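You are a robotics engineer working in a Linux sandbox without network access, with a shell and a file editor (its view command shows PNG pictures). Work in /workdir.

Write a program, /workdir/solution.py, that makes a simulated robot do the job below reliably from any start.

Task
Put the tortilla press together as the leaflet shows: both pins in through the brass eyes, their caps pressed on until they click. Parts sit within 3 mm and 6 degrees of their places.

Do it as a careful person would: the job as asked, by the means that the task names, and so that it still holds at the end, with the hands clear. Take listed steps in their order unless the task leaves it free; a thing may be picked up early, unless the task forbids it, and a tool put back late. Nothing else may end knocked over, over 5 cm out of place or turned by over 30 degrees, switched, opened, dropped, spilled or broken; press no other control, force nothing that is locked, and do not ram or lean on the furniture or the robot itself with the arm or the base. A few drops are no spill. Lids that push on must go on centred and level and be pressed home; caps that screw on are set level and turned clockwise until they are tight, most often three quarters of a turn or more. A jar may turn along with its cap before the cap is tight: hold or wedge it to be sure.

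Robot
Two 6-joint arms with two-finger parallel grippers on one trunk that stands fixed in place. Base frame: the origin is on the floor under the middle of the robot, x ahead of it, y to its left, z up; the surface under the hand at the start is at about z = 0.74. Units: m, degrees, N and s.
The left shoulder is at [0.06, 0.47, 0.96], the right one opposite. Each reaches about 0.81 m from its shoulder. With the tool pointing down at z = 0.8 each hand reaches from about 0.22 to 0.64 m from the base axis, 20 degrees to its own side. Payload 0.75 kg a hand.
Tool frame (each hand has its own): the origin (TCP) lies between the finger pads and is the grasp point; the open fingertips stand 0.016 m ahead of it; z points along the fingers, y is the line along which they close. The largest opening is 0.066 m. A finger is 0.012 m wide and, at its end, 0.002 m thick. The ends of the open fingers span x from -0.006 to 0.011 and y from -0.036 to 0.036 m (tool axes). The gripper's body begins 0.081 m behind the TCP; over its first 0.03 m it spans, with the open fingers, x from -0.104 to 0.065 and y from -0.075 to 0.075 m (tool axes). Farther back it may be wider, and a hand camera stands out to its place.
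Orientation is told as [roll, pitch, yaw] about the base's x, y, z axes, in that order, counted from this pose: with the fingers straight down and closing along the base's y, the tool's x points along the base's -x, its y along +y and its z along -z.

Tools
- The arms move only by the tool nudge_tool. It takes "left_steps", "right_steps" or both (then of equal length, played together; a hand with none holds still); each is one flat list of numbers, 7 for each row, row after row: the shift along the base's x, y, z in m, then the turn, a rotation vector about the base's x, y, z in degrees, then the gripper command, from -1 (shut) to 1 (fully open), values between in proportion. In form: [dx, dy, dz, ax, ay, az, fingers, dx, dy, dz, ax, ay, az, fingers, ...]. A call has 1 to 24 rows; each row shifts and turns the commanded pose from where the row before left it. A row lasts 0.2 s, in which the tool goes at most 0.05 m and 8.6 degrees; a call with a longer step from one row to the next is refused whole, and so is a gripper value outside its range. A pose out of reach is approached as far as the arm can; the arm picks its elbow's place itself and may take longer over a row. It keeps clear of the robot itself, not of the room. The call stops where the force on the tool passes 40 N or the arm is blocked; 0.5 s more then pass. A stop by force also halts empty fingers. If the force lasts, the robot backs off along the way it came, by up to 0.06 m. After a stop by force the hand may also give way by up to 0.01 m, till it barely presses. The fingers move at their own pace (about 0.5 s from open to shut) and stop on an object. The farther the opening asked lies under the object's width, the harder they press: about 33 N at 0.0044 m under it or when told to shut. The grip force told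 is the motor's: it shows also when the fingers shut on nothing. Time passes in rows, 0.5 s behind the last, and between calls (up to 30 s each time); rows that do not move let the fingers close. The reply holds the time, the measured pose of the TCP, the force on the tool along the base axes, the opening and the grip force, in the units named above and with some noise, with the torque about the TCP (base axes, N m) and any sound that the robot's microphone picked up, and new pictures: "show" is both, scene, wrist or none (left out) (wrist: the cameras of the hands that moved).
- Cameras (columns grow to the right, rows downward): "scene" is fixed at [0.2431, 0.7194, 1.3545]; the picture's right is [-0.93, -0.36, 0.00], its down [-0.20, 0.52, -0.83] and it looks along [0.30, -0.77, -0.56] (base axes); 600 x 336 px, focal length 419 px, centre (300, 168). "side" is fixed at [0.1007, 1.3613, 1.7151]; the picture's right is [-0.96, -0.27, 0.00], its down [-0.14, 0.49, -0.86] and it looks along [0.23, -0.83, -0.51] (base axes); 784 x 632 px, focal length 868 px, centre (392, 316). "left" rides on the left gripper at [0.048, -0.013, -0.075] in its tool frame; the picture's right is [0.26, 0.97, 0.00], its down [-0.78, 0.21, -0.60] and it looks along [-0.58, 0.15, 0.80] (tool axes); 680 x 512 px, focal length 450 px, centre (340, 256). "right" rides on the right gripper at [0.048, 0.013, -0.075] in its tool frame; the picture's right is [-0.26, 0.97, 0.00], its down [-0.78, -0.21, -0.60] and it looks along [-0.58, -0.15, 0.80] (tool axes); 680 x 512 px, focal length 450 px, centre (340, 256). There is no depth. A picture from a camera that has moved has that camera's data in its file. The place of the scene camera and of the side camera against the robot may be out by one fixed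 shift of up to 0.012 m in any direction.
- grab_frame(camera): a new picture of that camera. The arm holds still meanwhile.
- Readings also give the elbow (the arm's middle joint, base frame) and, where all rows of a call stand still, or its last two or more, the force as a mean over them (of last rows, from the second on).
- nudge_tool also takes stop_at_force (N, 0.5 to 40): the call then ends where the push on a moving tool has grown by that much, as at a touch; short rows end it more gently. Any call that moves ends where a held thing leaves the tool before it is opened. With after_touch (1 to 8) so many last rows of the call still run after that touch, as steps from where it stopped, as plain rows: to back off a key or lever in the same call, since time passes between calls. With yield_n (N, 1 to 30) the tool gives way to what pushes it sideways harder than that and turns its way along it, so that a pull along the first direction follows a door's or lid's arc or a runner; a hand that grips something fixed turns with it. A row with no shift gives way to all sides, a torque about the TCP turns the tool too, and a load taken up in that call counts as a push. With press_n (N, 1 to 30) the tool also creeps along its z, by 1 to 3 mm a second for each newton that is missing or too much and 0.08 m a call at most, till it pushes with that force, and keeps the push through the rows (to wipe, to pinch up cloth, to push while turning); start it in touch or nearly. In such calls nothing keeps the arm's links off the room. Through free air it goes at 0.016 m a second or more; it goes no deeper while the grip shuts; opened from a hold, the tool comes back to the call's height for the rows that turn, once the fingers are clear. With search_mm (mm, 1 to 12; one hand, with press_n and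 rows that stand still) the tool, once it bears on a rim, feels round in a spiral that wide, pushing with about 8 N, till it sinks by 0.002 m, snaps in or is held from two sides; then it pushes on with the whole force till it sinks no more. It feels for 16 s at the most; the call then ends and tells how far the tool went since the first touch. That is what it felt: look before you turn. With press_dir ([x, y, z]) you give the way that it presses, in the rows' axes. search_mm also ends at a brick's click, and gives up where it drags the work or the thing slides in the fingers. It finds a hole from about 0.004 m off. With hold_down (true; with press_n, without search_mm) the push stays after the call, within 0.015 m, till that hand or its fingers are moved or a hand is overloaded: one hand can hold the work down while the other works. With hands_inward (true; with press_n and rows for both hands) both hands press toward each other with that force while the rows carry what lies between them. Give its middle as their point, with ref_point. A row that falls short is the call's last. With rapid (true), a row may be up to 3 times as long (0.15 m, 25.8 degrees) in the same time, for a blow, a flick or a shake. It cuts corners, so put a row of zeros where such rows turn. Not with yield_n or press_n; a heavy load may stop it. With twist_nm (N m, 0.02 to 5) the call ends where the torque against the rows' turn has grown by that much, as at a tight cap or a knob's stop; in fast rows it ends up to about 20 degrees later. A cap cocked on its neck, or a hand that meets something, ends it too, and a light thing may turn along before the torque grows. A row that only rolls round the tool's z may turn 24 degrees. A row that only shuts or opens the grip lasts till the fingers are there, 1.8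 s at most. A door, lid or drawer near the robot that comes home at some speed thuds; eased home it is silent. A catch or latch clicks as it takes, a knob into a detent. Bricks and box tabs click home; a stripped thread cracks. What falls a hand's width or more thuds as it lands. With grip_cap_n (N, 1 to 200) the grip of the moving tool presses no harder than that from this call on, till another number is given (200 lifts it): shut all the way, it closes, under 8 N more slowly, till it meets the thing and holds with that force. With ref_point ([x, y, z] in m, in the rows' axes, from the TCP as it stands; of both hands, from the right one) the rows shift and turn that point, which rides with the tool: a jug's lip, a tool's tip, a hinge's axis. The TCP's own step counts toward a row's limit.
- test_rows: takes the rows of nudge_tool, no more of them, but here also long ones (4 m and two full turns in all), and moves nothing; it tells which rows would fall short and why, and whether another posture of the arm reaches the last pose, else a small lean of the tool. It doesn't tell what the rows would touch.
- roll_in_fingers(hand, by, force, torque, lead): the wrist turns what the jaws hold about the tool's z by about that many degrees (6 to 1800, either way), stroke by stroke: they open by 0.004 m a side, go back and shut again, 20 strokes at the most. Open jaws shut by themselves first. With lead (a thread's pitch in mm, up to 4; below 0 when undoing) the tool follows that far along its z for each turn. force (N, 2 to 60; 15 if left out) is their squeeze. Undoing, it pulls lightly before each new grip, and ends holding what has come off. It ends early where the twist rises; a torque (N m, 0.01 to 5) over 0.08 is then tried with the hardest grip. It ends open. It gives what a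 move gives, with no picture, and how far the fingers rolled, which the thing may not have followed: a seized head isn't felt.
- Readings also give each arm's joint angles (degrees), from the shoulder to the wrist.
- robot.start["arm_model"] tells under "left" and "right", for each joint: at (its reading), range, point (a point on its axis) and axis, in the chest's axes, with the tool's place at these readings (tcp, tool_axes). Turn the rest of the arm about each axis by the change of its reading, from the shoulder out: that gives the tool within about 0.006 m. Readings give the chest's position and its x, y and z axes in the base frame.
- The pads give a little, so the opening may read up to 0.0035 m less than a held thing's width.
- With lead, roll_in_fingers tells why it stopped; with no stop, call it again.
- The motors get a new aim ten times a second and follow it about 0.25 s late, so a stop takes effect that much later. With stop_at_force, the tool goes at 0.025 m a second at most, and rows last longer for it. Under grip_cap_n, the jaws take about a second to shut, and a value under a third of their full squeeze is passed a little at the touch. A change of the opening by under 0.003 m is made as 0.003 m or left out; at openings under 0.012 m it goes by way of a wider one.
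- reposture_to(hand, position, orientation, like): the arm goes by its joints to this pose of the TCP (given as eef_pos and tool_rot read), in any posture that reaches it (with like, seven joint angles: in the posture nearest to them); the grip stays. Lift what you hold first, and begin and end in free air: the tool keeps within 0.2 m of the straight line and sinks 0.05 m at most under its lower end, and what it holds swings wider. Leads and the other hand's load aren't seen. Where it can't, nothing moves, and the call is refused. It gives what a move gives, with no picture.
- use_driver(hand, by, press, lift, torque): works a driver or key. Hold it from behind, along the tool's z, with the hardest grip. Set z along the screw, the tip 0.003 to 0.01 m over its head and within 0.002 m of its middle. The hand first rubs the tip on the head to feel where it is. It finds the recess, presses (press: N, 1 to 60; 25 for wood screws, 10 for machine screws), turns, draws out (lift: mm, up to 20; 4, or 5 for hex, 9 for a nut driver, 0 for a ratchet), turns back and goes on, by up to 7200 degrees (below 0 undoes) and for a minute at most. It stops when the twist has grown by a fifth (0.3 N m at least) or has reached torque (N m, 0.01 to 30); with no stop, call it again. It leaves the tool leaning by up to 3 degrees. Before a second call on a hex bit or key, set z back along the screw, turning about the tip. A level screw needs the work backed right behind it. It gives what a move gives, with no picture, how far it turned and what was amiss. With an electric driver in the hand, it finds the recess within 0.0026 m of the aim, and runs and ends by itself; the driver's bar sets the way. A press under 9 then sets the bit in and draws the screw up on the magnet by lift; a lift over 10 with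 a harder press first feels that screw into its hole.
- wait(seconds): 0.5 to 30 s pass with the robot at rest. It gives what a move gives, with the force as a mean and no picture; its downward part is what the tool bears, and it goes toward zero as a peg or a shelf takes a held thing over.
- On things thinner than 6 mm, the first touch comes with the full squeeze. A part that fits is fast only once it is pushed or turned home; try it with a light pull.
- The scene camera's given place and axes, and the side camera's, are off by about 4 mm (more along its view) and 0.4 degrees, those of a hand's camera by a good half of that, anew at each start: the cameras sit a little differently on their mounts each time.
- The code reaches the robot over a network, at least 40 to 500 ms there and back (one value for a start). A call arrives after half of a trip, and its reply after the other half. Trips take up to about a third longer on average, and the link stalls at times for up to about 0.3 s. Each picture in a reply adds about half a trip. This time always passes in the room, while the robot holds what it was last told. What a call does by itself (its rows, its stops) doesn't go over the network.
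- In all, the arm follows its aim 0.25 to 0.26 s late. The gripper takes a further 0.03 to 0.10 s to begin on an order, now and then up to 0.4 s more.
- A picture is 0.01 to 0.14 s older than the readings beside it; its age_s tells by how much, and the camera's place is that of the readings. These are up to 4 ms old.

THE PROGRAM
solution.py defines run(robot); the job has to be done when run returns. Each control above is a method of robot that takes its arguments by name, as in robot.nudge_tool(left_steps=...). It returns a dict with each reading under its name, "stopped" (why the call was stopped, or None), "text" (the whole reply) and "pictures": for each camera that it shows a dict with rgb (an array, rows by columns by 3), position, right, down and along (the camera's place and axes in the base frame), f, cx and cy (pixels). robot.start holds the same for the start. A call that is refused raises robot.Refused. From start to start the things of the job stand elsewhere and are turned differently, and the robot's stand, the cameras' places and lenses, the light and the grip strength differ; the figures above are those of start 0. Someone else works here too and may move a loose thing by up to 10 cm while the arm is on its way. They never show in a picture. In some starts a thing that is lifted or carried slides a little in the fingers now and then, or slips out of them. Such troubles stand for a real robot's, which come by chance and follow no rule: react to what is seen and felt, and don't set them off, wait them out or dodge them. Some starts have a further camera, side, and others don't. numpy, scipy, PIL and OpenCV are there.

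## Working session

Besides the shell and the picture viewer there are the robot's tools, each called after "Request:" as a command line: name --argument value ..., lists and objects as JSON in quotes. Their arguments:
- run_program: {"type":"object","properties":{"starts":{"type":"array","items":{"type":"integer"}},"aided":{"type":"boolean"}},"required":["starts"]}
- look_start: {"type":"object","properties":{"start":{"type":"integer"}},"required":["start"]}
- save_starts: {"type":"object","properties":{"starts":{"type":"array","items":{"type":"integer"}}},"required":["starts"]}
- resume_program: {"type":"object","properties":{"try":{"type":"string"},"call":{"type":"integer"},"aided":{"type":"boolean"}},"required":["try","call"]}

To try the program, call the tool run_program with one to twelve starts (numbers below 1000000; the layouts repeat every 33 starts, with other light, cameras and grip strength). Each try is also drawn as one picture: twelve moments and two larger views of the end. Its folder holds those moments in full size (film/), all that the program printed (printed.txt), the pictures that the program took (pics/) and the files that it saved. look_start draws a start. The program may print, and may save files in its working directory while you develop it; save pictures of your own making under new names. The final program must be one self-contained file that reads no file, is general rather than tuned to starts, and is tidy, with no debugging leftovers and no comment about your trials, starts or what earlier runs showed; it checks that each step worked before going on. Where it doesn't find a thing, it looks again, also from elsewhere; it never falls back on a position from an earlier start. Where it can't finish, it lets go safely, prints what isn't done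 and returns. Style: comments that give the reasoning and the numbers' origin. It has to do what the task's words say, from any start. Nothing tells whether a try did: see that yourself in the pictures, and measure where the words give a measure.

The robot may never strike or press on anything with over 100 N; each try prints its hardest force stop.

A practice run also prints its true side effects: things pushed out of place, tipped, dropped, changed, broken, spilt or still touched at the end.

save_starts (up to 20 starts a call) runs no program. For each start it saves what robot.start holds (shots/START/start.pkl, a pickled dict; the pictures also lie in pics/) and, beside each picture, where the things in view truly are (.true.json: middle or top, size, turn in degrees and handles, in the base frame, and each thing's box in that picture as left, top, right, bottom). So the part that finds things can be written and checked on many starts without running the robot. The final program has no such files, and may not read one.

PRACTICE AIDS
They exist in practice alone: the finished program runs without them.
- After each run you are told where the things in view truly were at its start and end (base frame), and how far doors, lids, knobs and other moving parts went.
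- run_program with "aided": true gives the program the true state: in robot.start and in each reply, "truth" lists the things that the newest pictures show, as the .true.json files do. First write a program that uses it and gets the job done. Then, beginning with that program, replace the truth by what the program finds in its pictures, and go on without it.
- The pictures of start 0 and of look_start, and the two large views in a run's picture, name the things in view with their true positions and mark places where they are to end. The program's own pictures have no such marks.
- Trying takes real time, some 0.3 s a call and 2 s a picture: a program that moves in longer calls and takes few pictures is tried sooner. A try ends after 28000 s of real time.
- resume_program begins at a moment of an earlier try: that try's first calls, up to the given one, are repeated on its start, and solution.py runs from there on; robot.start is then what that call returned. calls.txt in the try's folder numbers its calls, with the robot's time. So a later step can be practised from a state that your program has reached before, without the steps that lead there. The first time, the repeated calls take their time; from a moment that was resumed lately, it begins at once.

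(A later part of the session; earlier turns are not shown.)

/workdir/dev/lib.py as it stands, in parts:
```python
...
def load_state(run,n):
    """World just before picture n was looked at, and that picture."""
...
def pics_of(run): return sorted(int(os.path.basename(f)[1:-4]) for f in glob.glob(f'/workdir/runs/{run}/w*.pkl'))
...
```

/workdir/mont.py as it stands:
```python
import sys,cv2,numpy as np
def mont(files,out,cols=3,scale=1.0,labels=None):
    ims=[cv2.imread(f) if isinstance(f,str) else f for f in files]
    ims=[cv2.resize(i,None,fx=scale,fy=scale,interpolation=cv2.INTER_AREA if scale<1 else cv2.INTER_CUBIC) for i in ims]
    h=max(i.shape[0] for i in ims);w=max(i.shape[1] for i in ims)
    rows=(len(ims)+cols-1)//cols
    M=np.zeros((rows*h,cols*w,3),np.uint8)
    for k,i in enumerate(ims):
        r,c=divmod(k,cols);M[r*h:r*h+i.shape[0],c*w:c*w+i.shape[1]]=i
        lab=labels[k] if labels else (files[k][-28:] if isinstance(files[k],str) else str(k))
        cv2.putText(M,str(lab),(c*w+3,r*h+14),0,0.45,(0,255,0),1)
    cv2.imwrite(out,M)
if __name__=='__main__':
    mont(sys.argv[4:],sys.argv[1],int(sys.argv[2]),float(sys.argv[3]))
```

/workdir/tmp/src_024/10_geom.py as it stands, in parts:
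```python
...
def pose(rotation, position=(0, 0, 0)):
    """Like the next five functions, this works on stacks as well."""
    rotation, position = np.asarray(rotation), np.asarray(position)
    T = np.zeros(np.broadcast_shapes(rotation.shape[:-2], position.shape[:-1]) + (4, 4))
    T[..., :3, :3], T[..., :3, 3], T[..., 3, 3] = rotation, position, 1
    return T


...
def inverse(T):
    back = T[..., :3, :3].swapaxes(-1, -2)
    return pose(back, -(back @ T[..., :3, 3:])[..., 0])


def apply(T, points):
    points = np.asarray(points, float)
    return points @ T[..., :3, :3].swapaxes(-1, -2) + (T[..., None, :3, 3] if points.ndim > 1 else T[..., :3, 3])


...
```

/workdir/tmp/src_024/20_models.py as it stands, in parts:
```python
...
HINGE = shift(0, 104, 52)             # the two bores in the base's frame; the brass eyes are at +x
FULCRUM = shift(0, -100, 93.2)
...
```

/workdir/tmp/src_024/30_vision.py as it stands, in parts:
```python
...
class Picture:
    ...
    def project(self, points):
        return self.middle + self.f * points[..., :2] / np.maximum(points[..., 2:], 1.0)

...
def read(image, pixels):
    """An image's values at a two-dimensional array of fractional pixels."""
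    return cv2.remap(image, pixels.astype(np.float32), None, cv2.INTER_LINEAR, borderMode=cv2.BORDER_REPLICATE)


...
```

Request:
run_program --starts '[167,169,171,173,174,175,176,178,187,191,193,194]'

```text
start 167: the program ran to its end; ended at 904 s after 482 calls; force stops 0; side effects: none; picture: runs/024_start167/film.png
truly, at the start (base frame, m): press base middle [0.495, -0.09, 0.805], turned 15.0 degrees; top plate middle [0.49, 0.192, 0.772], turned -89.0 degrees; brass wear block middle [0.598, -0.269, 0.766], turned 47.0 degrees; walnut lever middle [0.315, -0.309, 0.765], turned -175.0 degrees; red-headed pivot pin middle [0.476, -0.296, 0.762], turned 173.0 degrees; red-headed pivot pin middle [0.401, -0.297, 0.762], turned 173.0 degrees; red pin cap middle [0.325, 0.235, 0.762], turned 175.0 degrees; red pin cap middle [0.326, 0.145, 0.762], turned 175.0 degrees; grey prep board middle [0.448, -0.033, 0.752], turned -89.0 degrees
truly, at the end (base frame, m): press base middle [0.416, 0.011, 0.805], turned -85.0 degrees; top plate middle [0.431, 0.011, 0.797], turned -84.0 degrees; brass wear block middle [0.466, 0.014, 0.819], turned 96.0 degrees; walnut lever middle [0.435, 0.012, 0.846], turned -85.0 degrees; red-headed pivot pin middle [0.519, 0.017, 0.804], turned -174.0 degrees; red-headed pivot pin middle [0.317, -0.002, 0.845], turned -153.0 degrees; red pin cap middle [0.313, 0.043, 0.845], turned 5.0 degrees; red pin cap middle [0.515, 0.062, 0.804], turned 5.0 degrees; red tape gun middle [0.524, 0.519, 0.769], turned 10.0 degrees; brown carton right bottom flap middle [0.365, 0.69, 0.744], turned to -0.0 degrees (shut 90.0, open 0.0); brown carton back bottom flap middle [0.361, 0.725, 0.751], turned to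 0.0 degrees (shut 90.0, open 0.0); brown carton right wall middle [0.45, 0.69, 0.744], turned to 2.0 degrees (shut 90.0, open 0.0)
truly, parts that move: brown carton right bottom flap turns from 90 (shut) to 0 (open) degrees: -0 at the start, -0 to -0 on the way, -0 at the end; brown carton back bottom flap turns from 90 (shut) to 0 (open) degrees: 0 at the start, 0 to 0 on the way, 0 at the end; brown carton right wall turns from 90 (shut) to 0 (open) degrees: 2 at the start, 2 to 2 on the way, 2 at the end
The press is assembled.

start 169: the program ran to its end; ended at 1193 s after 581 calls; force stops 0; side effects: none; picture: runs/024_start169/film.png
truly, at the start (base frame, m): press base middle [0.508, -0.022, 0.805], turned -1.0 degrees; top plate middle [0.49, 0.272, 0.772], turned -89.0 degrees; brass wear block middle [0.57, -0.274, 0.766], turned -103.0 degrees; walnut lever middle [0.292, -0.138, 0.765], turned -180.0 degrees; red-headed pivot pin middle [0.478, -0.216, 0.762], turned 173.0 degrees; red-headed pivot pin middle [0.403, -0.217, 0.762], turned 173.0 degrees; red pin cap middle [0.324, 0.315, 0.762], turned 176.0 degrees; red pin cap middle [0.325, 0.225, 0.762], turned 176.0 degrees; grey prep board middle [0.449, 0.047, 0.752], turned -89.0 degrees
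truly, at the end (base frame, m): press base middle [0.422, 0.031, 0.805], turned -89.0 degrees; top plate middle [0.437, 0.032, 0.797], turned -89.0 degrees; brass wear block middle [0.472, 0.033, 0.819], turned -89.0 degrees; walnut lever middle [0.44, 0.031, 0.846], turned -89.0 degrees; red-headed pivot pin middle [0.525, 0.029, 0.804], turned -179.0 degrees; red-headed pivot pin middle [0.322, 0.026, 0.845], turned -1.0 degrees; red pin cap middle [0.321, 0.071, 0.846], turned 0.0 degrees; red pin cap middle [0.524, 0.075, 0.804], turned -179.0 degrees; red tape gun middle [0.524, 0.569, 0.769], turned 10.0 degrees
truly, parts that move: brown carton right wall turns from 90 (shut) to 0 (open) degrees: 2 at the start, 2 to 2 on the way, 2 at the end; brown carton right bottom flap turns from 90 (shut) to 0 (open) degrees: -0 at the start, -0 to -0 on the way, -0 at the end; brown carton back wall turns from 90 (shut) to 0 (open) degrees: 178 at the start, 178 to 178 on the way, 178 at the end; brown carton back top flap turns from 90 (shut) to 0 (open) degrees: 0 at the start, 0 to 0 on the way, 0 at the end; brown carton back bottom flap turns from 90 (shut) to 0 (open) degrees: 0 at the start, 0 to 0 on the way, 0 at the end
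Trouble: the plate has moved.
The press is assembled.

start 171: the program ran to its end; ended at 1334 s after 655 calls; force stops 0; side effects: none; picture: runs/024_start171/film.png
truly, at the start (base frame, m): press base middle [0.439, 0.05, 0.805], turned 90.0 degrees; top plate middle [0.489, 0.291, 0.772], turned -88.0 degrees; brass wear block middle [0.536, -0.124, 0.764], turned 122.0 degrees; walnut lever middle [0.458, -0.085, 0.765], turned -88.0 degrees; red-headed pivot pin middle [0.482, -0.198, 0.762], turned 173.0 degrees; red-headed pivot pin middle [0.407, -0.2, 0.762], turned 173.0 degrees; red pin cap middle [0.323, 0.331, 0.762], turned 176.0 degrees; red pin cap middle [0.326, 0.241, 0.762], turned 176.0 degrees; grey prep board middle [0.45, 0.064, 0.752], turned -88.0 degrees
truly, at the end (base frame, m): press base middle [0.417, 0.03, 0.805], turned 94.0 degrees; top plate middle [0.402, 0.03, 0.797], turned 94.0 degrees; brass wear block middle [0.367, 0.028, 0.819], turned 94.0 degrees; walnut lever middle [0.398, 0.03, 0.846], turned 93.0 degrees; red-headed pivot pin middle [0.516, 0.041, 0.845], turned 8.0 degrees; red-headed pivot pin middle [0.314, 0.027, 0.804], turned 5.0 degrees; red pin cap middle [0.519, -0.004, 0.845], turned -179.0 degrees; red pin cap middle [0.317, -0.018, 0.804], turned 4.0 degrees; red tape gun middle [0.524, 0.569, 0.769], turned 10.0 degrees
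truly, parts that move: brown carton right bottom flap turns from 90 (shut) to 0 (open) degrees: -0 at the start, -0 to -0 on the way, -0 at the end; brown carton right wall turns from 90 (shut) to 0 (open) degrees: 2 at the start, 2 to 2 on the way, 2 at the end; brown carton back bottom flap turns from 90 (shut) to 0 (open) degrees: 0 at the start, 0 to 0 on the way, 0 at the end; brown carton back wall turns from 90 (shut) to 0 (open) degrees: 178 at the start, 178 to 178 on the way, 178 at the end
The press is assembled.

start 173: the program ran to its end; ended at 899 s after 492 calls; force stops 0; side effects: none; picture: runs/024_start173/film.png
truly, at the start (base frame, m): press base middle [0.477, 0.036, 0.805], turned -87.0 degrees; top plate middle [0.547, 0.236, 0.772], turned 93.0 degrees; brass wear block middle [0.684, -0.271, 0.754], turned 35.0 degrees; walnut lever middle [0.508, -0.133, 0.765], turned -90.0 degrees; red-headed pivot pin middle [0.529, -0.246, 0.762], turned 172.0 degrees; red-headed pivot pin middle [0.454, -0.246, 0.762], turned 172.0 degrees; red pin cap middle [0.383, 0.286, 0.762], turned 175.0 degrees; red pin cap middle [0.383, 0.196, 0.762], turned 175.0 degrees; grey prep board middle [0.504, 0.017, 0.752], turned -90.0 degrees
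truly, at the end (base frame, m): press base middle [0.419, 0.003, 0.804], turned -90.0 degrees; top plate middle [0.434, 0.003, 0.796], turned -89.0 degrees; brass wear block middle [0.469, 0.003, 0.818], turned 90.0 degrees; walnut lever middle [0.437, 0.002, 0.844], turned -91.0 degrees; red-headed pivot pin middle [0.522, -0.001, 0.805], turned -160.0 degrees; red-headed pivot pin middle [0.319, 0.0, 0.842], turned -178.0 degrees; red pin cap middle [0.319, 0.045, 0.842], turned -7.0 degrees; red pin cap middle [0.522, 0.045, 0.805], turned -174.0 degrees; brown carton right bottom flap middle [0.415, 0.69, 0.744], turned to -0.0 degrees (shut 90.0, open 0.0); red tape gun middle [0.574, 0.519, 0.769], turned 10.0 degrees
truly, parts that move: brown carton right bottom flap turns from 90 (shut) to 0 (open) degrees: -0 at the start, -0 to -0 on the way, -0 at the end; brown carton back bottom flap turns from 90 (shut) to 0 (open) degrees: 0 at the start, 0 to 0 on the way, 0 at the end; brown carton right wall turns from 90 (shut) to 0 (open) degrees: 2 at the start, 2 to 2 on the way, 2 at the end; brown carton right top flap turns from 90 (shut) to 0 (open) degrees: -0 at the start, -0 to -0 on the way, -0 at the end; brown carton back wall turns from 90 (shut) to 0 (open) degrees: 178 at the start, 178 to 178 on the way, 178 at the end
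The press is assembled.

start 174: the program ran to its end; ended at 926 s after 511 calls; force stops 0; side effects: none; picture: runs/024_start174/film.png
truly, at the start (base frame, m): press base middle [0.575, 0.036, 0.805], turned -74.0 degrees; top plate middle [0.595, 0.307, 0.772], turned 4.0 degrees; brass wear block middle [0.629, -0.279, 0.766], turned -164.0 degrees; walnut lever middle [0.397, 0.01, 0.765], turned -177.0 degrees; red-headed pivot pin middle [0.58, -0.248, 0.762], turned 172.0 degrees; red-headed pivot pin middle [0.505, -0.248, 0.762], turned 172.0 degrees; red pin cap middle [0.435, 0.285, 0.762], turned 175.0 degrees; red pin cap middle [0.435, 0.195, 0.762], turned 175.0 degrees; grey prep board middle [0.555, 0.015, 0.752], turned -90.0 degrees
truly, at the end (base frame, m): press base middle [0.457, 0.008, 0.804], turned -91.0 degrees; top plate middle [0.472, 0.007, 0.795], turned -91.0 degrees; brass wear block middle [0.507, 0.007, 0.818], turned -91.0 degrees; walnut lever middle [0.475, 0.007, 0.844], turned -91.0 degrees; red-headed pivot pin middle [0.56, 0.003, 0.805], turned 180.0 degrees; red-headed pivot pin middle [0.356, 0.005, 0.842], turned -180.0 degrees; red pin cap middle [0.357, 0.051, 0.842], turned -179.0 degrees; red pin cap middle [0.561, 0.048, 0.805], turned 179.0 degrees
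truly, parts that move: brown carton back wall turns from 90 (shut) to 0 (open) degrees: 178 at the start, 178 to 178 on the way, 178 at the end; brown carton back top flap turns from 90 (shut) to 0 (open) degrees: 0 at the start, 0 to 0 on the way, 0 at the end; brown carton right wall turns from 90 (shut) to 0 (open) degrees: 2 at the start, 2 to 2 on the way, 2 at the end; brown carton right bottom flap turns from 90 (shut) to 0 (open) degrees: -0 at the start, -0 to -0 on the way, -0 at the end; brown carton back bottom flap turns from 90 (shut) to 0 (open) degrees: 0 at the start, 0 to 0 on the way, 0 at the end
The press is assembled.

start 175: the program ran to its end; ended at 1035 s after 492 calls; force stops 0; side effects: none; picture: runs/024_start175/film.png
truly, at the start (base frame, m): press base middle [0.48, -0.085, 0.805], turned -90.0 degrees; top plate middle [0.523, 0.148, 0.772], turned -108.0 degrees; brass wear block middle [0.582, -0.418, 0.766], turned 31.0 degrees; walnut lever middle [0.4, -0.253, 0.765], turned -82.0 degrees; red-headed pivot pin middle [0.48, -0.348, 0.762], turned 172.0 degrees; red-headed pivot pin middle [0.405, -0.348, 0.762], turned 172.0 degrees; red pin cap middle [0.335, 0.185, 0.762], turned 175.0 degrees; red pin cap middle [0.335, 0.095, 0.762], turned 175.0 degrees; grey prep board middle [0.455, -0.085, 0.752], turned -90.0 degrees
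truly, at the end (base frame, m): press base middle [0.431, 0.001, 0.805], turned -93.0 degrees; top plate middle [0.446, 0.001, 0.797], turned -93.0 degrees; brass wear block middle [0.481, 0.0, 0.819], turned 87.0 degrees; walnut lever middle [0.449, -0.001, 0.846], turned -93.0 degrees; red-headed pivot pin middle [0.534, -0.008, 0.804], turned 178.0 degrees; red-headed pivot pin middle [0.331, 0.002, 0.845], turned 179.0 degrees; red pin cap middle [0.333, 0.047, 0.846], turned -6.0 degrees; red pin cap middle [0.536, 0.038, 0.804], turned 178.0 degrees; red tape gun middle [0.524, 0.419, 0.769], turned 10.0 degrees
truly, parts that move: brown carton right wall turns from 90 (shut) to 0 (open) degrees: 2 at the start, 2 to 2 on the way, 2 at the end; brown carton back wall turns from 90 (shut) to 0 (open) degrees: 178 at the start, 178 to 178 on the way, 178 at the end; brown carton back top flap turns from 90 (shut) to 0 (open) degrees: 0 at the start, 0 to 0 on the way, 0 at the end; brown carton right bottom flap turns from 90 (shut) to 0 (open) degrees: -0 at the start, -0 to -0 on the way, -0 at the end; brown carton back bottom flap turns from 90 (shut) to 0 (open) degrees: 0 at the start, 0 to 0 on the way, 0 at the end
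The press is assembled.

start 176: the program ran to its end; ended at 1741 s after 805 calls; force stops 0; side effects: none; picture: runs/024_start176/film.png
truly, at the start (base frame, m): press base middle [0.556, -0.14, 0.805], turned 93.0 degrees; top plate middle [0.594, 0.132, 0.772], turned -17.0 degrees; brass wear block middle [0.621, -0.346, 0.766], turned 45.0 degrees; walnut lever middle [0.555, -0.271, 0.765], turned -92.0 degrees; red-headed pivot pin middle [0.572, -0.384, 0.762], turned 170.0 degrees; red-headed pivot pin middle [0.497, -0.381, 0.762], turned 170.0 degrees; red pin cap middle [0.448, 0.154, 0.762], turned 172.0 degrees; red pin cap middle [0.444, 0.064, 0.762], turned 172.0 degrees; grey prep board middle [0.557, -0.121, 0.752], turned -92.0 degrees
truly, at the end (base frame, m): press base middle [0.466, -0.015, 0.804], turned 89.0 degrees; top plate middle [0.451, -0.016, 0.795], turned 89.0 degrees; brass wear block middle [0.416, -0.016, 0.816], turned 88.0 degrees; walnut lever middle [0.447, -0.014, 0.844], turned 89.0 degrees; red-headed pivot pin middle [0.566, -0.013, 0.846], turned 179.0 degrees; red-headed pivot pin middle [0.363, -0.01, 0.801], turned 0.0 degrees; red pin cap middle [0.363, -0.056, 0.801], turned 0.0 degrees; red pin cap middle [0.565, -0.059, 0.846], turned 178.0 degrees
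truly, parts that move: brown carton right bottom flap turns from 90 (shut) to 0 (open) degrees: -0 at the start, -0 to -0 on the way, -0 at the end; brown carton back bottom flap turns from 90 (shut) to 0 (open) degrees: 0 at the start, 0 to 0 on the way, 0 at the end
Trouble: the right arm cannot go straight on.
The press is assembled.

start 178: the program ran to its end; ended at 1194 s after 549 calls; force stops 0; side effects: none; picture: runs/024_start178/film.png
truly, at the start (base frame, m): press base middle [0.489, -0.09, 0.805], turned -79.0 degrees; top plate middle [0.55, 0.14, 0.772], turned -90.0 degrees; brass wear block middle [0.7, -0.179, 0.76], turned -78.0 degrees; walnut lever middle [0.509, -0.235, 0.765], turned -90.0 degrees; red-headed pivot pin middle [0.53, -0.348, 0.762], turned 172.0 degrees; red-headed pivot pin middle [0.455, -0.348, 0.762], turned 172.0 degrees; red pin cap middle [0.385, 0.185, 0.762], turned 175.0 degrees; red pin cap middle [0.385, 0.095, 0.762], turned 175.0 degrees; grey prep board middle [0.505, -0.085, 0.752], turned -90.0 degrees; press leaflet middle [0.834, -0.173, 0.873], turned -95.0 degrees
truly, at the end (base frame, m): press base middle [0.418, 0.001, 0.804], turned -91.0 degrees; top plate middle [0.434, 0.0, 0.796], turned -91.0 degrees; brass wear block middle [0.469, -0.001, 0.818], turned -91.0 degrees; walnut lever middle [0.436, 0.0, 0.844], turned -91.0 degrees; red-headed pivot pin middle [0.521, -0.005, 0.805], turned -15.0 degrees; red-headed pivot pin middle [0.318, -0.001, 0.842], turned 180.0 degrees; red pin cap middle [0.318, 0.044, 0.842], turned -1.0 degrees; red pin cap middle [0.522, 0.04, 0.805], turned 179.0 degrees; brown carton right bottom flap middle [0.415, 0.59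, 0.744], turned to -0.0 degrees (shut 90.0, open 0.0); brown carton back bottom flap middle [0.411, 0.625, 0.751], turned to 0.0 degrees (shut 90.0, open 0.0); brown carton right wall middle [0.5, 0.59, 0.744], turned to 2.0 degrees (shut 90.0, open 0.0); brown carton back wall middle [0.5, 0.625, 0.751], turned to 178.0 degrees (shut 90.0, open 0.0); red tape gun middle [0.574, 0.419, 0.769], turned 10.0 degrees
truly, parts that move: brown carton right bottom flap turns from 90 (shut) to 0 (open) degrees: -0 at the start, -0 to -0 on the way, -0 at the end; brown carton back bottom flap turns from 90 (shut) to 0 (open) degrees: 0 at the start, 0 to 0 on the way, 0 at the end; brown carton right wall turns from 90 (shut) to 0 (open) degrees: 2 at the start, 2 to 2 on the way, 2 at the end; brown carton back wall turns from 90 (shut) to 0 (open) degrees: 178 at the start, 178 to 178 on the way, 178 at the end; brown carton back top flap turns from 90 (shut) to 0 (open) degrees: 0 at the start, 0 to 0 on the way, 0 at the end
Trouble: the block has moved.
The press is assembled.

start 187: the program ran to its end; ended at 1106 s after 573 calls; force stops 0; side effects: none; picture: runs/024_start187/film.png
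truly, at the start (base frame, m): press base middle [0.488, 0.02, 0.805], turned 0.0 degrees; top plate middle [0.545, 0.287, 0.772], turned 10.0 degrees; brass wear block middle [0.692, -0.271, 0.766], turned -125.0 degrees; walnut lever middle [0.415, -0.261, 0.765], turned 18.0 degrees; red-headed pivot pin middle [0.584, -0.251, 0.762], turned 174.0 degrees; red-headed pivot pin middle [0.509, -0.253, 0.762], turned 174.0 degrees; red pin cap middle [0.424, 0.278, 0.762], turned 176.0 degrees; red pin cap middle [0.427, 0.188, 0.762], turned 176.0 degrees; grey prep board middle [0.552, 0.011, 0.752], turned -88.0 degrees
truly, at the end (base frame, m): press base middle [0.457, -0.005, 0.804], turned -90.0 degrees; top plate middle [0.473, -0.006, 0.796], turned -90.0 degrees; brass wear block middle [0.508, -0.005, 0.818], turned -90.0 degrees; walnut lever middle [0.475, -0.006, 0.844], turned -90.0 degrees; red-headed pivot pin middle [0.56, -0.009, 0.805], turned -179.0 degrees; red-headed pivot pin middle [0.357, -0.009, 0.842], turned -178.0 degrees; red pin cap middle [0.357, 0.036, 0.842], turned -1.0 degrees; red pin cap middle [0.56, 0.036, 0.805], turned -179.0 degrees
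truly, parts that move: brown carton back wall turns from 90 (shut) to 0 (open) degrees: 178 at the start, 178 to 178 on the way, 178 at the end; brown carton back top flap turns from 90 (shut) to 0 (open) degrees: 0 at the start, 0 to 0 on the way, 0 at the end; brown carton right bottom flap turns from 90 (shut) to 0 (open) degrees: -0 at the start, -0 to -0 on the way, -0 at the end; brown carton back bottom flap turns from 90 (shut) to 0 (open) degrees: 0 at the start, 0 to 0 on the way, 0 at the end
Trouble: stopped in row 6 (right hand): the held thing left the tool; the commanded pose is now the measured one.
The press is assembled.

start 191: the program ran to its end; ended at 942 s after 494 calls; force stops 0; side effects: none; picture: runs/024_start191/film.png
truly, at the start (base frame, m): press base middle [0.473, -0.036, 0.805], turned -89.0 degrees; top plate middle [0.516, 0.222, 0.772], turned 22.0 degrees; brass wear block middle [0.569, -0.342, 0.766], turned -58.0 degrees; walnut lever middle [0.417, -0.218, 0.765], turned -85.0 degrees; red-headed pivot pin middle [0.478, -0.299, 0.762], turned 173.0 degrees; red-headed pivot pin middle [0.403, -0.3, 0.762], turned 173.0 degrees; red pin cap middle [0.324, 0.231, 0.762], turned 176.0 degrees; red pin cap middle [0.325, 0.141, 0.762], turned 176.0 degrees; grey prep board middle [0.448, -0.037, 0.752], turned -89.0 degrees
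truly, at the end (base frame, m): press base middle [0.429, -0.001, 0.805], turned -92.0 degrees; top plate middle [0.444, -0.002, 0.797], turned -92.0 degrees; brass wear block middle [0.479, -0.003, 0.819], turned -92.0 degrees; walnut lever middle [0.448, -0.001, 0.846], turned -92.0 degrees; red-headed pivot pin middle [0.532, -0.009, 0.804], turned 178.0 degrees; red-headed pivot pin middle [0.329, -0.001, 0.845], turned -3.0 degrees; red pin cap middle [0.331, 0.044, 0.845], turned -2.0 degrees; red pin cap middle [0.533, 0.036, 0.804], turned 178.0 degrees; red tape gun middle [0.524, 0.469, 0.769], turned 10.0 degrees
truly, parts that move: brown carton right wall turns from 90 (shut) to 0 (open) degrees: 2 at the start, 2 to 2 on the way, 2 at the end; brown carton back wall turns from 90 (shut) to 0 (open) degrees: 178 at the start, 178 to 178 on the way, 178 at the end; brown carton back bottom flap turns from 90 (shut) to 0 (open) degrees: 0 at the start, 0 to 0 on the way, 0 at the end; brown carton right bottom flap turns from 90 (shut) to 0 (open) degrees: -0 at the start, -0 to -0 on the way, -0 at the end
The press is assembled.

start 193: the program ran to its end; ended at 804 s after 423 calls; force stops 0; side effects: none; picture: runs/024_start193/film.png
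truly, at the start (base frame, m): press base middle [0.427, 0.007, 0.805], turned -90.0 degrees; top plate middle [0.447, 0.232, 0.772], turned -90.0 degrees; brass wear block middle [0.484, -0.289, 0.766], turned -42.0 degrees; walnut lever middle [0.405, -0.143, 0.765], turned -90.0 degrees; red-headed pivot pin middle [0.427, -0.255, 0.762], turned 172.0 degrees; red-headed pivot pin middle [0.352, -0.255, 0.762], turned 172.0 degrees; red pin cap middle [0.282, 0.277, 0.762], turned 175.0 degrees; red pin cap middle [0.282, 0.187, 0.762], turned 175.0 degrees; grey prep board middle [0.402, 0.007, 0.752], turned -90.0 degrees; press leaflet middle [0.692, 0.014, 0.873], turned -87.0 degrees
truly, at the end (base frame, m): press base middle [0.428, 0.01, 0.805], turned -90.0 degrees; top plate middle [0.443, 0.009, 0.797], turned -90.0 degrees; brass wear block middle [0.479, 0.01, 0.819], turned -90.0 degrees; walnut lever middle [0.447, 0.01, 0.846], turned -90.0 degrees; red-headed pivot pin middle [0.531, 0.006, 0.804], turned 180.0 degrees; red-headed pivot pin middle [0.328, 0.007, 0.845], turned -179.0 degrees; red pin cap middle [0.329, 0.053, 0.846], turned -1.0 degrees; red pin cap middle [0.532, 0.051, 0.804], turned 180.0 degrees; red tape gun middle [0.474, 0.519, 0.769], turned 10.0 degrees; brown carton right bottom flap middle [0.315, 0.69, 0.744], turned to -0.0 degrees (shut 90.0, open 0.0); brown carton right wall middle [0.4, 0.69, 0.744], turned to 2.0 degrees (shut 90.0, open 0.0); brown carton back bottom flap middle [0.311, 0.725, 0.751], turned to 0.0 degrees (shut 90.0, open 0.0); brown carton back wall middle [0.4, 0.725, 0.751], turned to 178.0 degrees (shut 90.0, open 0.0)
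truly, parts that move: brown carton right bottom flap turns from 90 (shut) to 0 (open) degrees: -0 at the start, -0 to -0 on the way, -0 at the end; brown carton right wall turns from 90 (shut) to 0 (open) degrees: 2 at the start, 2 to 2 on the way, 2 at the end; brown carton back bottom flap turns from 90 (shut) to 0 (open) degrees: 0 at the start, 0 to 0 on the way, 0 at the end; brown carton back wall turns from 90 (shut) to 0 (open) degrees: 178 at the start, 178 to 178 on the way, 178 at the end; brown carton right top flap turns from 90 (shut) to 0 (open) degrees: -0 at the start, -0 to -0 on the way, -0 at the end; brown carton back top flap turns from 90 (shut) to 0 (open) degrees: 0 at the start, 0 to 0 on the way, 0 at the end
The press is assembled.

start 194: the program ran to its end; ended at 819 s after 476 calls; force stops 0; side effects: none; picture: runs/024_start194/film.png
truly, at the start (base frame, m): press base middle [0.483, -0.045, 0.805], turned -88.0 degrees; top plate middle [0.535, 0.209, 0.772], turned 89.0 degrees; brass wear block middle [0.547, -0.241, 0.766], turned 67.0 degrees; walnut lever middle [0.468, -0.196, 0.765], turned -88.0 degrees; red-headed pivot pin middle [0.495, -0.307, 0.762], turned 174.0 degrees; red-headed pivot pin middle [0.42, -0.311, 0.762], turned 174.0 degrees; red pin cap middle [0.327, 0.219, 0.762], turned 177.0 degrees; red pin cap middle [0.331, 0.129, 0.762], turned 177.0 degrees; grey prep board middle [0.458, -0.046, 0.752], turned -88.0 degrees
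truly, at the end (base frame, m): press base middle [0.416, -0.002, 0.805], turned -90.0 degrees; top plate middle [0.431, -0.002, 0.797], turned -90.0 degrees; brass wear block middle [0.467, -0.002, 0.819], turned 90.0 degrees; walnut lever middle [0.435, -0.003, 0.846], turned -91.0 degrees; red-headed pivot pin middle [0.519, -0.006, 0.804], turned -180.0 degrees; red-headed pivot pin middle [0.316, -0.006, 0.845], turned -177.0 degrees; red pin cap middle [0.316, 0.039, 0.846], turned -22.0 degrees; red pin cap middle [0.519, 0.04, 0.804], turned -180.0 degrees; red tape gun middle [0.524, 0.469, 0.769], turned 10.0 degrees; brown carton back bottom flap middle [0.361, 0.675, 0.751], turned to 0.0 degrees (shut 90.0, open 0.0); brown carton back wall middle [0.45, 0.675, 0.751], turned to 178.0 degrees (shut 90.0, open 0.0)
truly, parts that move: brown carton back bottom flap turns from 90 (shut) to 0 (open) degrees: 0 at the start, 0 to 0 on the way, 0 at the end; brown carton back wall turns from 90 (shut) to 0 (open) degrees: 178 at the start, 178 to 178 on the way, 178 at the end; brown carton right bottom flap turns from 90 (shut) to 0 (open) degrees: -0 at the start, -0 to -0 on the way, -0 at the end; brown carton right wall turns from 90 (shut) to 0 (open) degrees: 2 at the start, 2 to 2 on the way, 2 at the end
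The press is assembled.
```

```bash
cd /workdir; cat > tmp/t6.py <<'E'
exec(open('/workdir/dev/lib.py').read())
ims=[];names=[]
for run,B in (('024_start194',FULCRUM),('024_start167',FULCRUM),('024_start173',HINGE)):
    best=[]
    for n in pics_of(run)[-2:]:
        w,p=load_state(run,n);c=apply(inverse(p.camera.pose)@w.base.pose@B,[(0,0,0)]);px=p.project(c)[0]
        z=330/(p.f*140/c[0,2]);M=np.array([[z,0,165-z*px[0]],[0,z,165-z*px[1]]])
        ims.append(cv2.warpAffine(np.clip(p.rgb[:,:,::-1],0,255).astype(np.uint8),M,(330,330),flags=cv2.INTER_CUBIC));names.append(run[-3:])
mont(ims[::2]+ims[1::2],'/workdir/tmp/m1.png',3,1.0,names[::2]*2)
E
OMP_NUM_THREADS=1 python3 tmp/t6.py; n=$(grep -a TROUBLE runs/024_start176/trace.txt | head -1| awk '{print $1}'); W=170 dev/tr 024_start176 $((n-7)) $((n+0)) all | sed 's/| top plate \[[^]]*\] [0-9.]* //' | head -16; grep -a -E "plan|fill|drag" runs/024_start176/trace.txt | sed 's/  */ /g' | awk '{printf "%s %s %s %s%s; ",$1,$2,$3,$4,($NF=="None"?"":"*")}'
```

```text
 525 r [438.2 -8 872.7] err [0.6 -0.5 3.3 -0 -0 -0.4] F [-1.7 -1.9 -0.9] w23.2 push 0.0
 526 r [436.6 -8.7 869.4] err [-1 -1.1 -0.7 -0 0.2 -0.2] F [3.8 4.6 -1.5] w23.2 push 1.0
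 527 r [436.8 -8.2 867.4] err [-0.8 -0.7 0.3 -0.1 0.3 -0.2] F [-2.7 -2.6 -1.3] w23.2 push 0.6
 529 seen [528, 529] bas:r73/13,l70/193 pla:r92/94,l75/64 lev:r83/187,l81/57 | lever [-1.6 3 25.6] 3.7 slip [0.1 -0.3 -1.5 1.5 9 0.3]
 530 r [437.4 -7.1 879.] err [-0.2 0.4 1 -0 0.2 -0.2] F [-3.5 -4.3 -1.4] w23.2 push 0.0
 532 seen [531, 532] bas:l68/179 pla:r93/90,l78/66 lev:r82/198,l80/76 | lever [-0 2.8 38.6] 4.3 slip [-0.3 -0.3 -1.8 1.3 9.6 0.2]
 532 TROUBLE the right arm cannot go straight on
 532 assemble
 532 free_hand right
 532 put_down right [649 -286 764.]
18 plan 20 right*; 43 plan 24 left*; 72 drag right *; 97 drag right *; 116 fill top plate*; 118 plan 24 left; 180 fill hinge pin*; 182 plan 20 right*; 208 plan 20 left; 274 fill hinge cap*; 276 plan 20 left*; 298 plan 20 right; 352 fill wear block*; 356 plan 24 right; 410 fill lever *; 412 plan 24 right; 558 fill lever *; 560 plan 24 right; 648 fill lever pin*; 650 plan 20 right*; 678 plan 20 left; 737 fill lever cap*; 739 plan 20 right; 
```

View /workdir/tmp/m1.png

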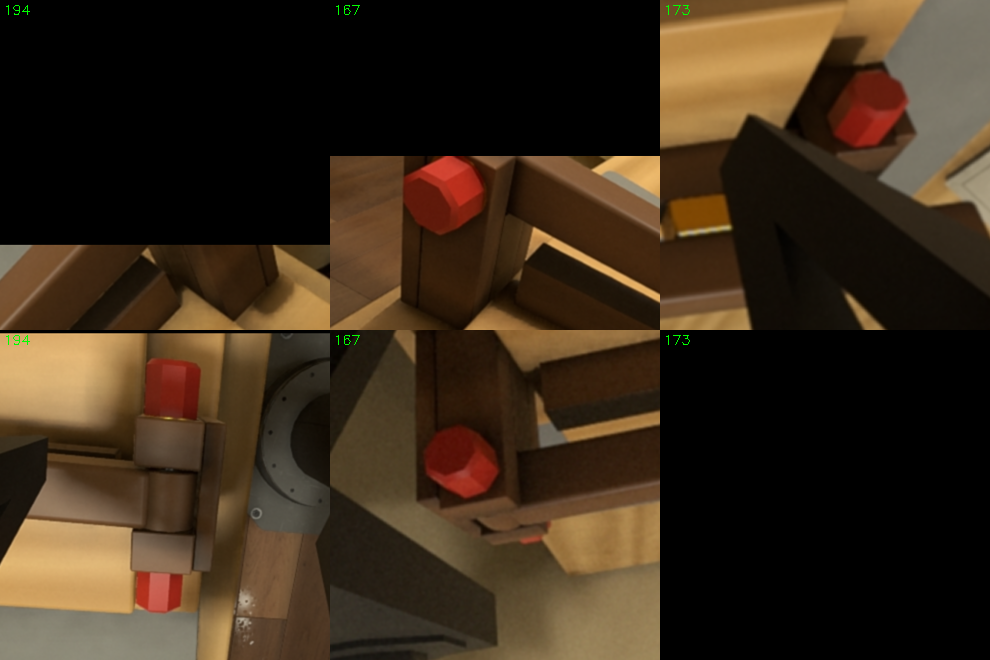

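```bash
cd /workdir && W=200 dev/tr 024_start176 412 648 | sed 's/| top plate \[[^]]*\] [0-9.]* //' | grep -a -E "lever \[|plan" | cut -c1-150
```

```text
 412 plan 24 right z [-0.1 -0 -1.] x [-1 0.1 0.1] place None
 424 enter right lever [0 -100 93.]
 426 seen [425, 426] bas:l66/167 pla:r93/115,l57/84 lev:r85/195,l82/104 | lever [-0.1 2.8 43.] 1.2 slip [-0.2 -0.1 -2.1 0.2 -1.3 -0.2]
 435 seen [434, 435] bas:r50/19,l70/183 pla:r92/126,l83/68 lev:r86/167,l80/68 | lever [1 0.4 30.2] 0.4 slip [0.4 -0.2 -2 0.5 -1.2 -0.1]
 449 seen [448, 449] bas:l70/191,r75/18 pla:r94/94,l86/56 lev:r88/181,l80/64 | lever [-1.1 2.2 27.1] 4.6 slip [0.8 -0.2 -1.9 0.7 3.4 0.2]
 452 seen [451, 452] bas:r65/9,l65/166 pla:r93/121,l81/72 lev:r89/168,l80/89 | lever [0.4 0.1 44.7] 5.4 slip [0.5 -0.2 -1.7 0.9 3.7 0.2]
 461 seen [460, 461] bas:l69/175 pla:r92/96,l84/66 lev:r86/197,l81/80 | lever [1.4 0.6 36.9] 0.9 slip [0.2 -0.2 -1.6 1.1 3.7 0.2]
 470 seen [469, 470] bas:l70/185 pla:r93/92,l81/61 lev:r83/196,l81/62 | lever [-0.9 1.6 28.] 0.3 slip [0.1 -0.2 -1.8 1.2 4.1 0.3]
 480 seen [479, 480] bas:l68/189 pla:r93/90,l80/63 lev:r82/197,l80/68 | lever [-1.3 1.4 29.2] 0.3 slip [0.8 -0.2 -1.8 1.4 4.2 0.3]
 483 seen [482, 483] bas:l67/183 pla:r94/91,l78/68 lev:r82/196,l81/78 | lever [-2.1 2.7 32.] 0.4 slip [0.7 -0.3 -1.8 1.6 4.1 0.3]
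 492 seen [491, 492] bas:l70/186 pla:r92/90,l80/63 lev:r83/197,l81/62 | lever [-0.5 1.2 27.6] 0.3 slip [0.8 -0.3 -1.8 1.5 4.2 0.3]
 503 seen [502, 503] bas:r65/17,l71/199 pla:r90/92,l80/58 lev:r83/184,l87/51 | lever [-0.1 4.5 12.] 0.6 slip [0.5 -0.3 -1.8 1.5 4.4 0.3]
 506 seen [505, 506] bas:l70/190 pla:r91/91,l78/63 lev:r85/196,l82/60 | lever [1.2 2 26.] 0.1 slip [0.3 -0.2 -1.8 1.6 4.5 0.4]
 515 seen [514, 515] bas:l69/190 pla:r93/91,l78/67 lev:r82/197,l80/65 | lever [-0.4 2.4 29.8] 0.6 slip [0.3 -0.3 -1.8 1.6 5 0.4]
 529 seen [528, 529] bas:r73/13,l70/193 pla:r92/94,l75/64 lev:r83/187,l81/57 | lever [-1.6 3 25.6] 3.7 slip [0.1 -0.3 -1.5 1.5 9 0.3]
 532 seen [531, 532] bas:l68/179 pla:r93/90,l78/66 lev:r82/198,l80/76 | lever [-0 2.8 38.6] 4.3 slip [-0.3 -0.3 -1.8 1.3 9.6 0.2]
 560 plan 24 right z [0.2 -0.1 -1.] x [-0.8 0.5 -0.2] place None
 572 enter right lever [0 -100 93.]
 574 seen [573, 574] bas:r80/15,l73/159 pla:r91/88,l76/113 lev:r85/199,l82/98 | lever [0.8 1.6 42.7] 0.9 slip [0.9 -0.2 -0.7 -0.9 0.1 0.2]
 581 seen [580, 581] bas:r80/21,l75/183 pla:r90/123,l88/101 lev:r85/185,l81/71 | lever [-0.2 1.8 29.] 0.1 slip [1.1 -0.1 -1 -1.1 0.1 0.3]
 593 seen [592, 593] bas:r84/32,l76/189 pla:r88/132,l88/95 lev:r82/153,l85/66 | lever [-0.1 3.2 17.] 0.5 slip [1 0 -1.2 -1.2 -0.7 0.3]
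 596 seen [595, 596] bas:r72/18,l74/179 pla:r89/125,l87/102 lev:r82/171,l82/79 | lever [-2 1.9 29.8] 0.8 slip [1.5 -0.1 -0.7 -1.3 -0.9 0.3]
 610 seen [609, 610] bas:r78/28,l76/191 pla:r91/126,l88/99 lev:r81/180,l83/68 | lever [-0.2 3.1 18.7] 0.5 slip [1.2 0.1 -1.5 -1.4 -0.8 0.3]
 613 seen [612, 613] bas:r88/21,l75/184 pla:r91/92,l88/101 lev:r84/187,l79/75 | lever [1 0.1 30.9] 0.3 slip [1.5 0.1 -1.1 -1.2 -0.9 0.3]
 627 seen [626, 627] bas:r92/35,l77/188 pla:r90/95,l88/99 lev:r86/160,l87/66 | lever [1.1 1.9 18.2] 0.4 slip [1.2 -0 -0.7 -1.4 -1.2 0.2]
 638 seen [637, 638] bas:r86/65,l76/191 pla:r91/85,l87/75 lev:r85/144,l81/46 | lever [1.1 1.4 1.1] 1.2 slip [1.4 -0.1 -0.4 -1.6 -2 0.3]
 646 seen [645, 646] bas:r87/115,l76/201 pla:r88/80,l86/105 lev:r87/120,l77/69 | lever [1.8 -0.6 4.4] 2.3
 648 seen [648] bas:l72/212 pla:l83/125 boa:l88/46 lev:l81/139 | lever [1.7 0.1 3.6] 1.7
```

```bash
cd /workdir && ls && wc -l src/*.py && grep -n "def depth" -A14 src/65_grasp.py && grep -n "depth(" src/*.py
```

```text
dev
mont.py
pics
runs
shots
solution.py
src
start0
tmp
trace.txt
   245 src/10_geom.py
   101 src/20_models.py
   336 src/30_vision.py
   497 src/40_world.py
   111 src/50_arm.py
   135 src/60_plan.py
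   330 src/65_grasp.py
   143 src/70_rig.py
   205 src/80_job.py
   277 src/85_job.py
  2380 total
46:    def depth(self, thing, aside=3.0):
47-        """How far a thing is in the mouth, if it is in line with it."""
48-        miss, angle = self.misfit(thing)
49-        in_line = thing.placed and length(np.cross(miss, self.out)) < aside and angle < 25 and miss @ self.out > -6
50-        return self.mouth - miss @ self.out if in_line else -np.inf
51-
52-    def tool_pose(self, thing, wanted, left):
53-        """Where the hand is when the part that it holds has `left` mm to go to the pose `wanted`."""
54-        return self.host.pose @ shift(*self.out * left) @ wanted @ inverse(thing.local)
55-
56-    @property
57-    def outward(self):
58-        return self.host.pose[:3, :3] @ self.out
59-
60-
src/65_grasp.py:46:    def depth(self, thing, aside=3.0):
src/85_job.py:87:            if seat.depth(thing) > ENTERED:
src/85_job.py:134:        if seat.depth(thing) > ENTERED:
src/85_job.py:140:        before, left = np.inf, seat.mouth - seat.depth(thing, 10)
src/85_job.py:145:            before, left = left, seat.mouth - seat.depth(thing, 10)
src/85_job.py:153:        entered = seat.depth(thing) > ENTERED
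src/85_job.py:177:                if thing.placed and not any(thing is other.part or other.depth(thing, 12) > 0 for other in rivals)]
src/85_job.py:211:        seat = next((seat for seat in self.seats if thing in seat.things and seat.depth(thing, 12) > -10), None)
src/85_job.py:214:                self.creep(arm, arm.tool.pose, seat.outward, seat.depth(thing, 12) + 15, 4, 5)
src/85_job.py:216:        if seat and (thing is seat.part or seat.depth(thing, 6) > ENTERED):
```

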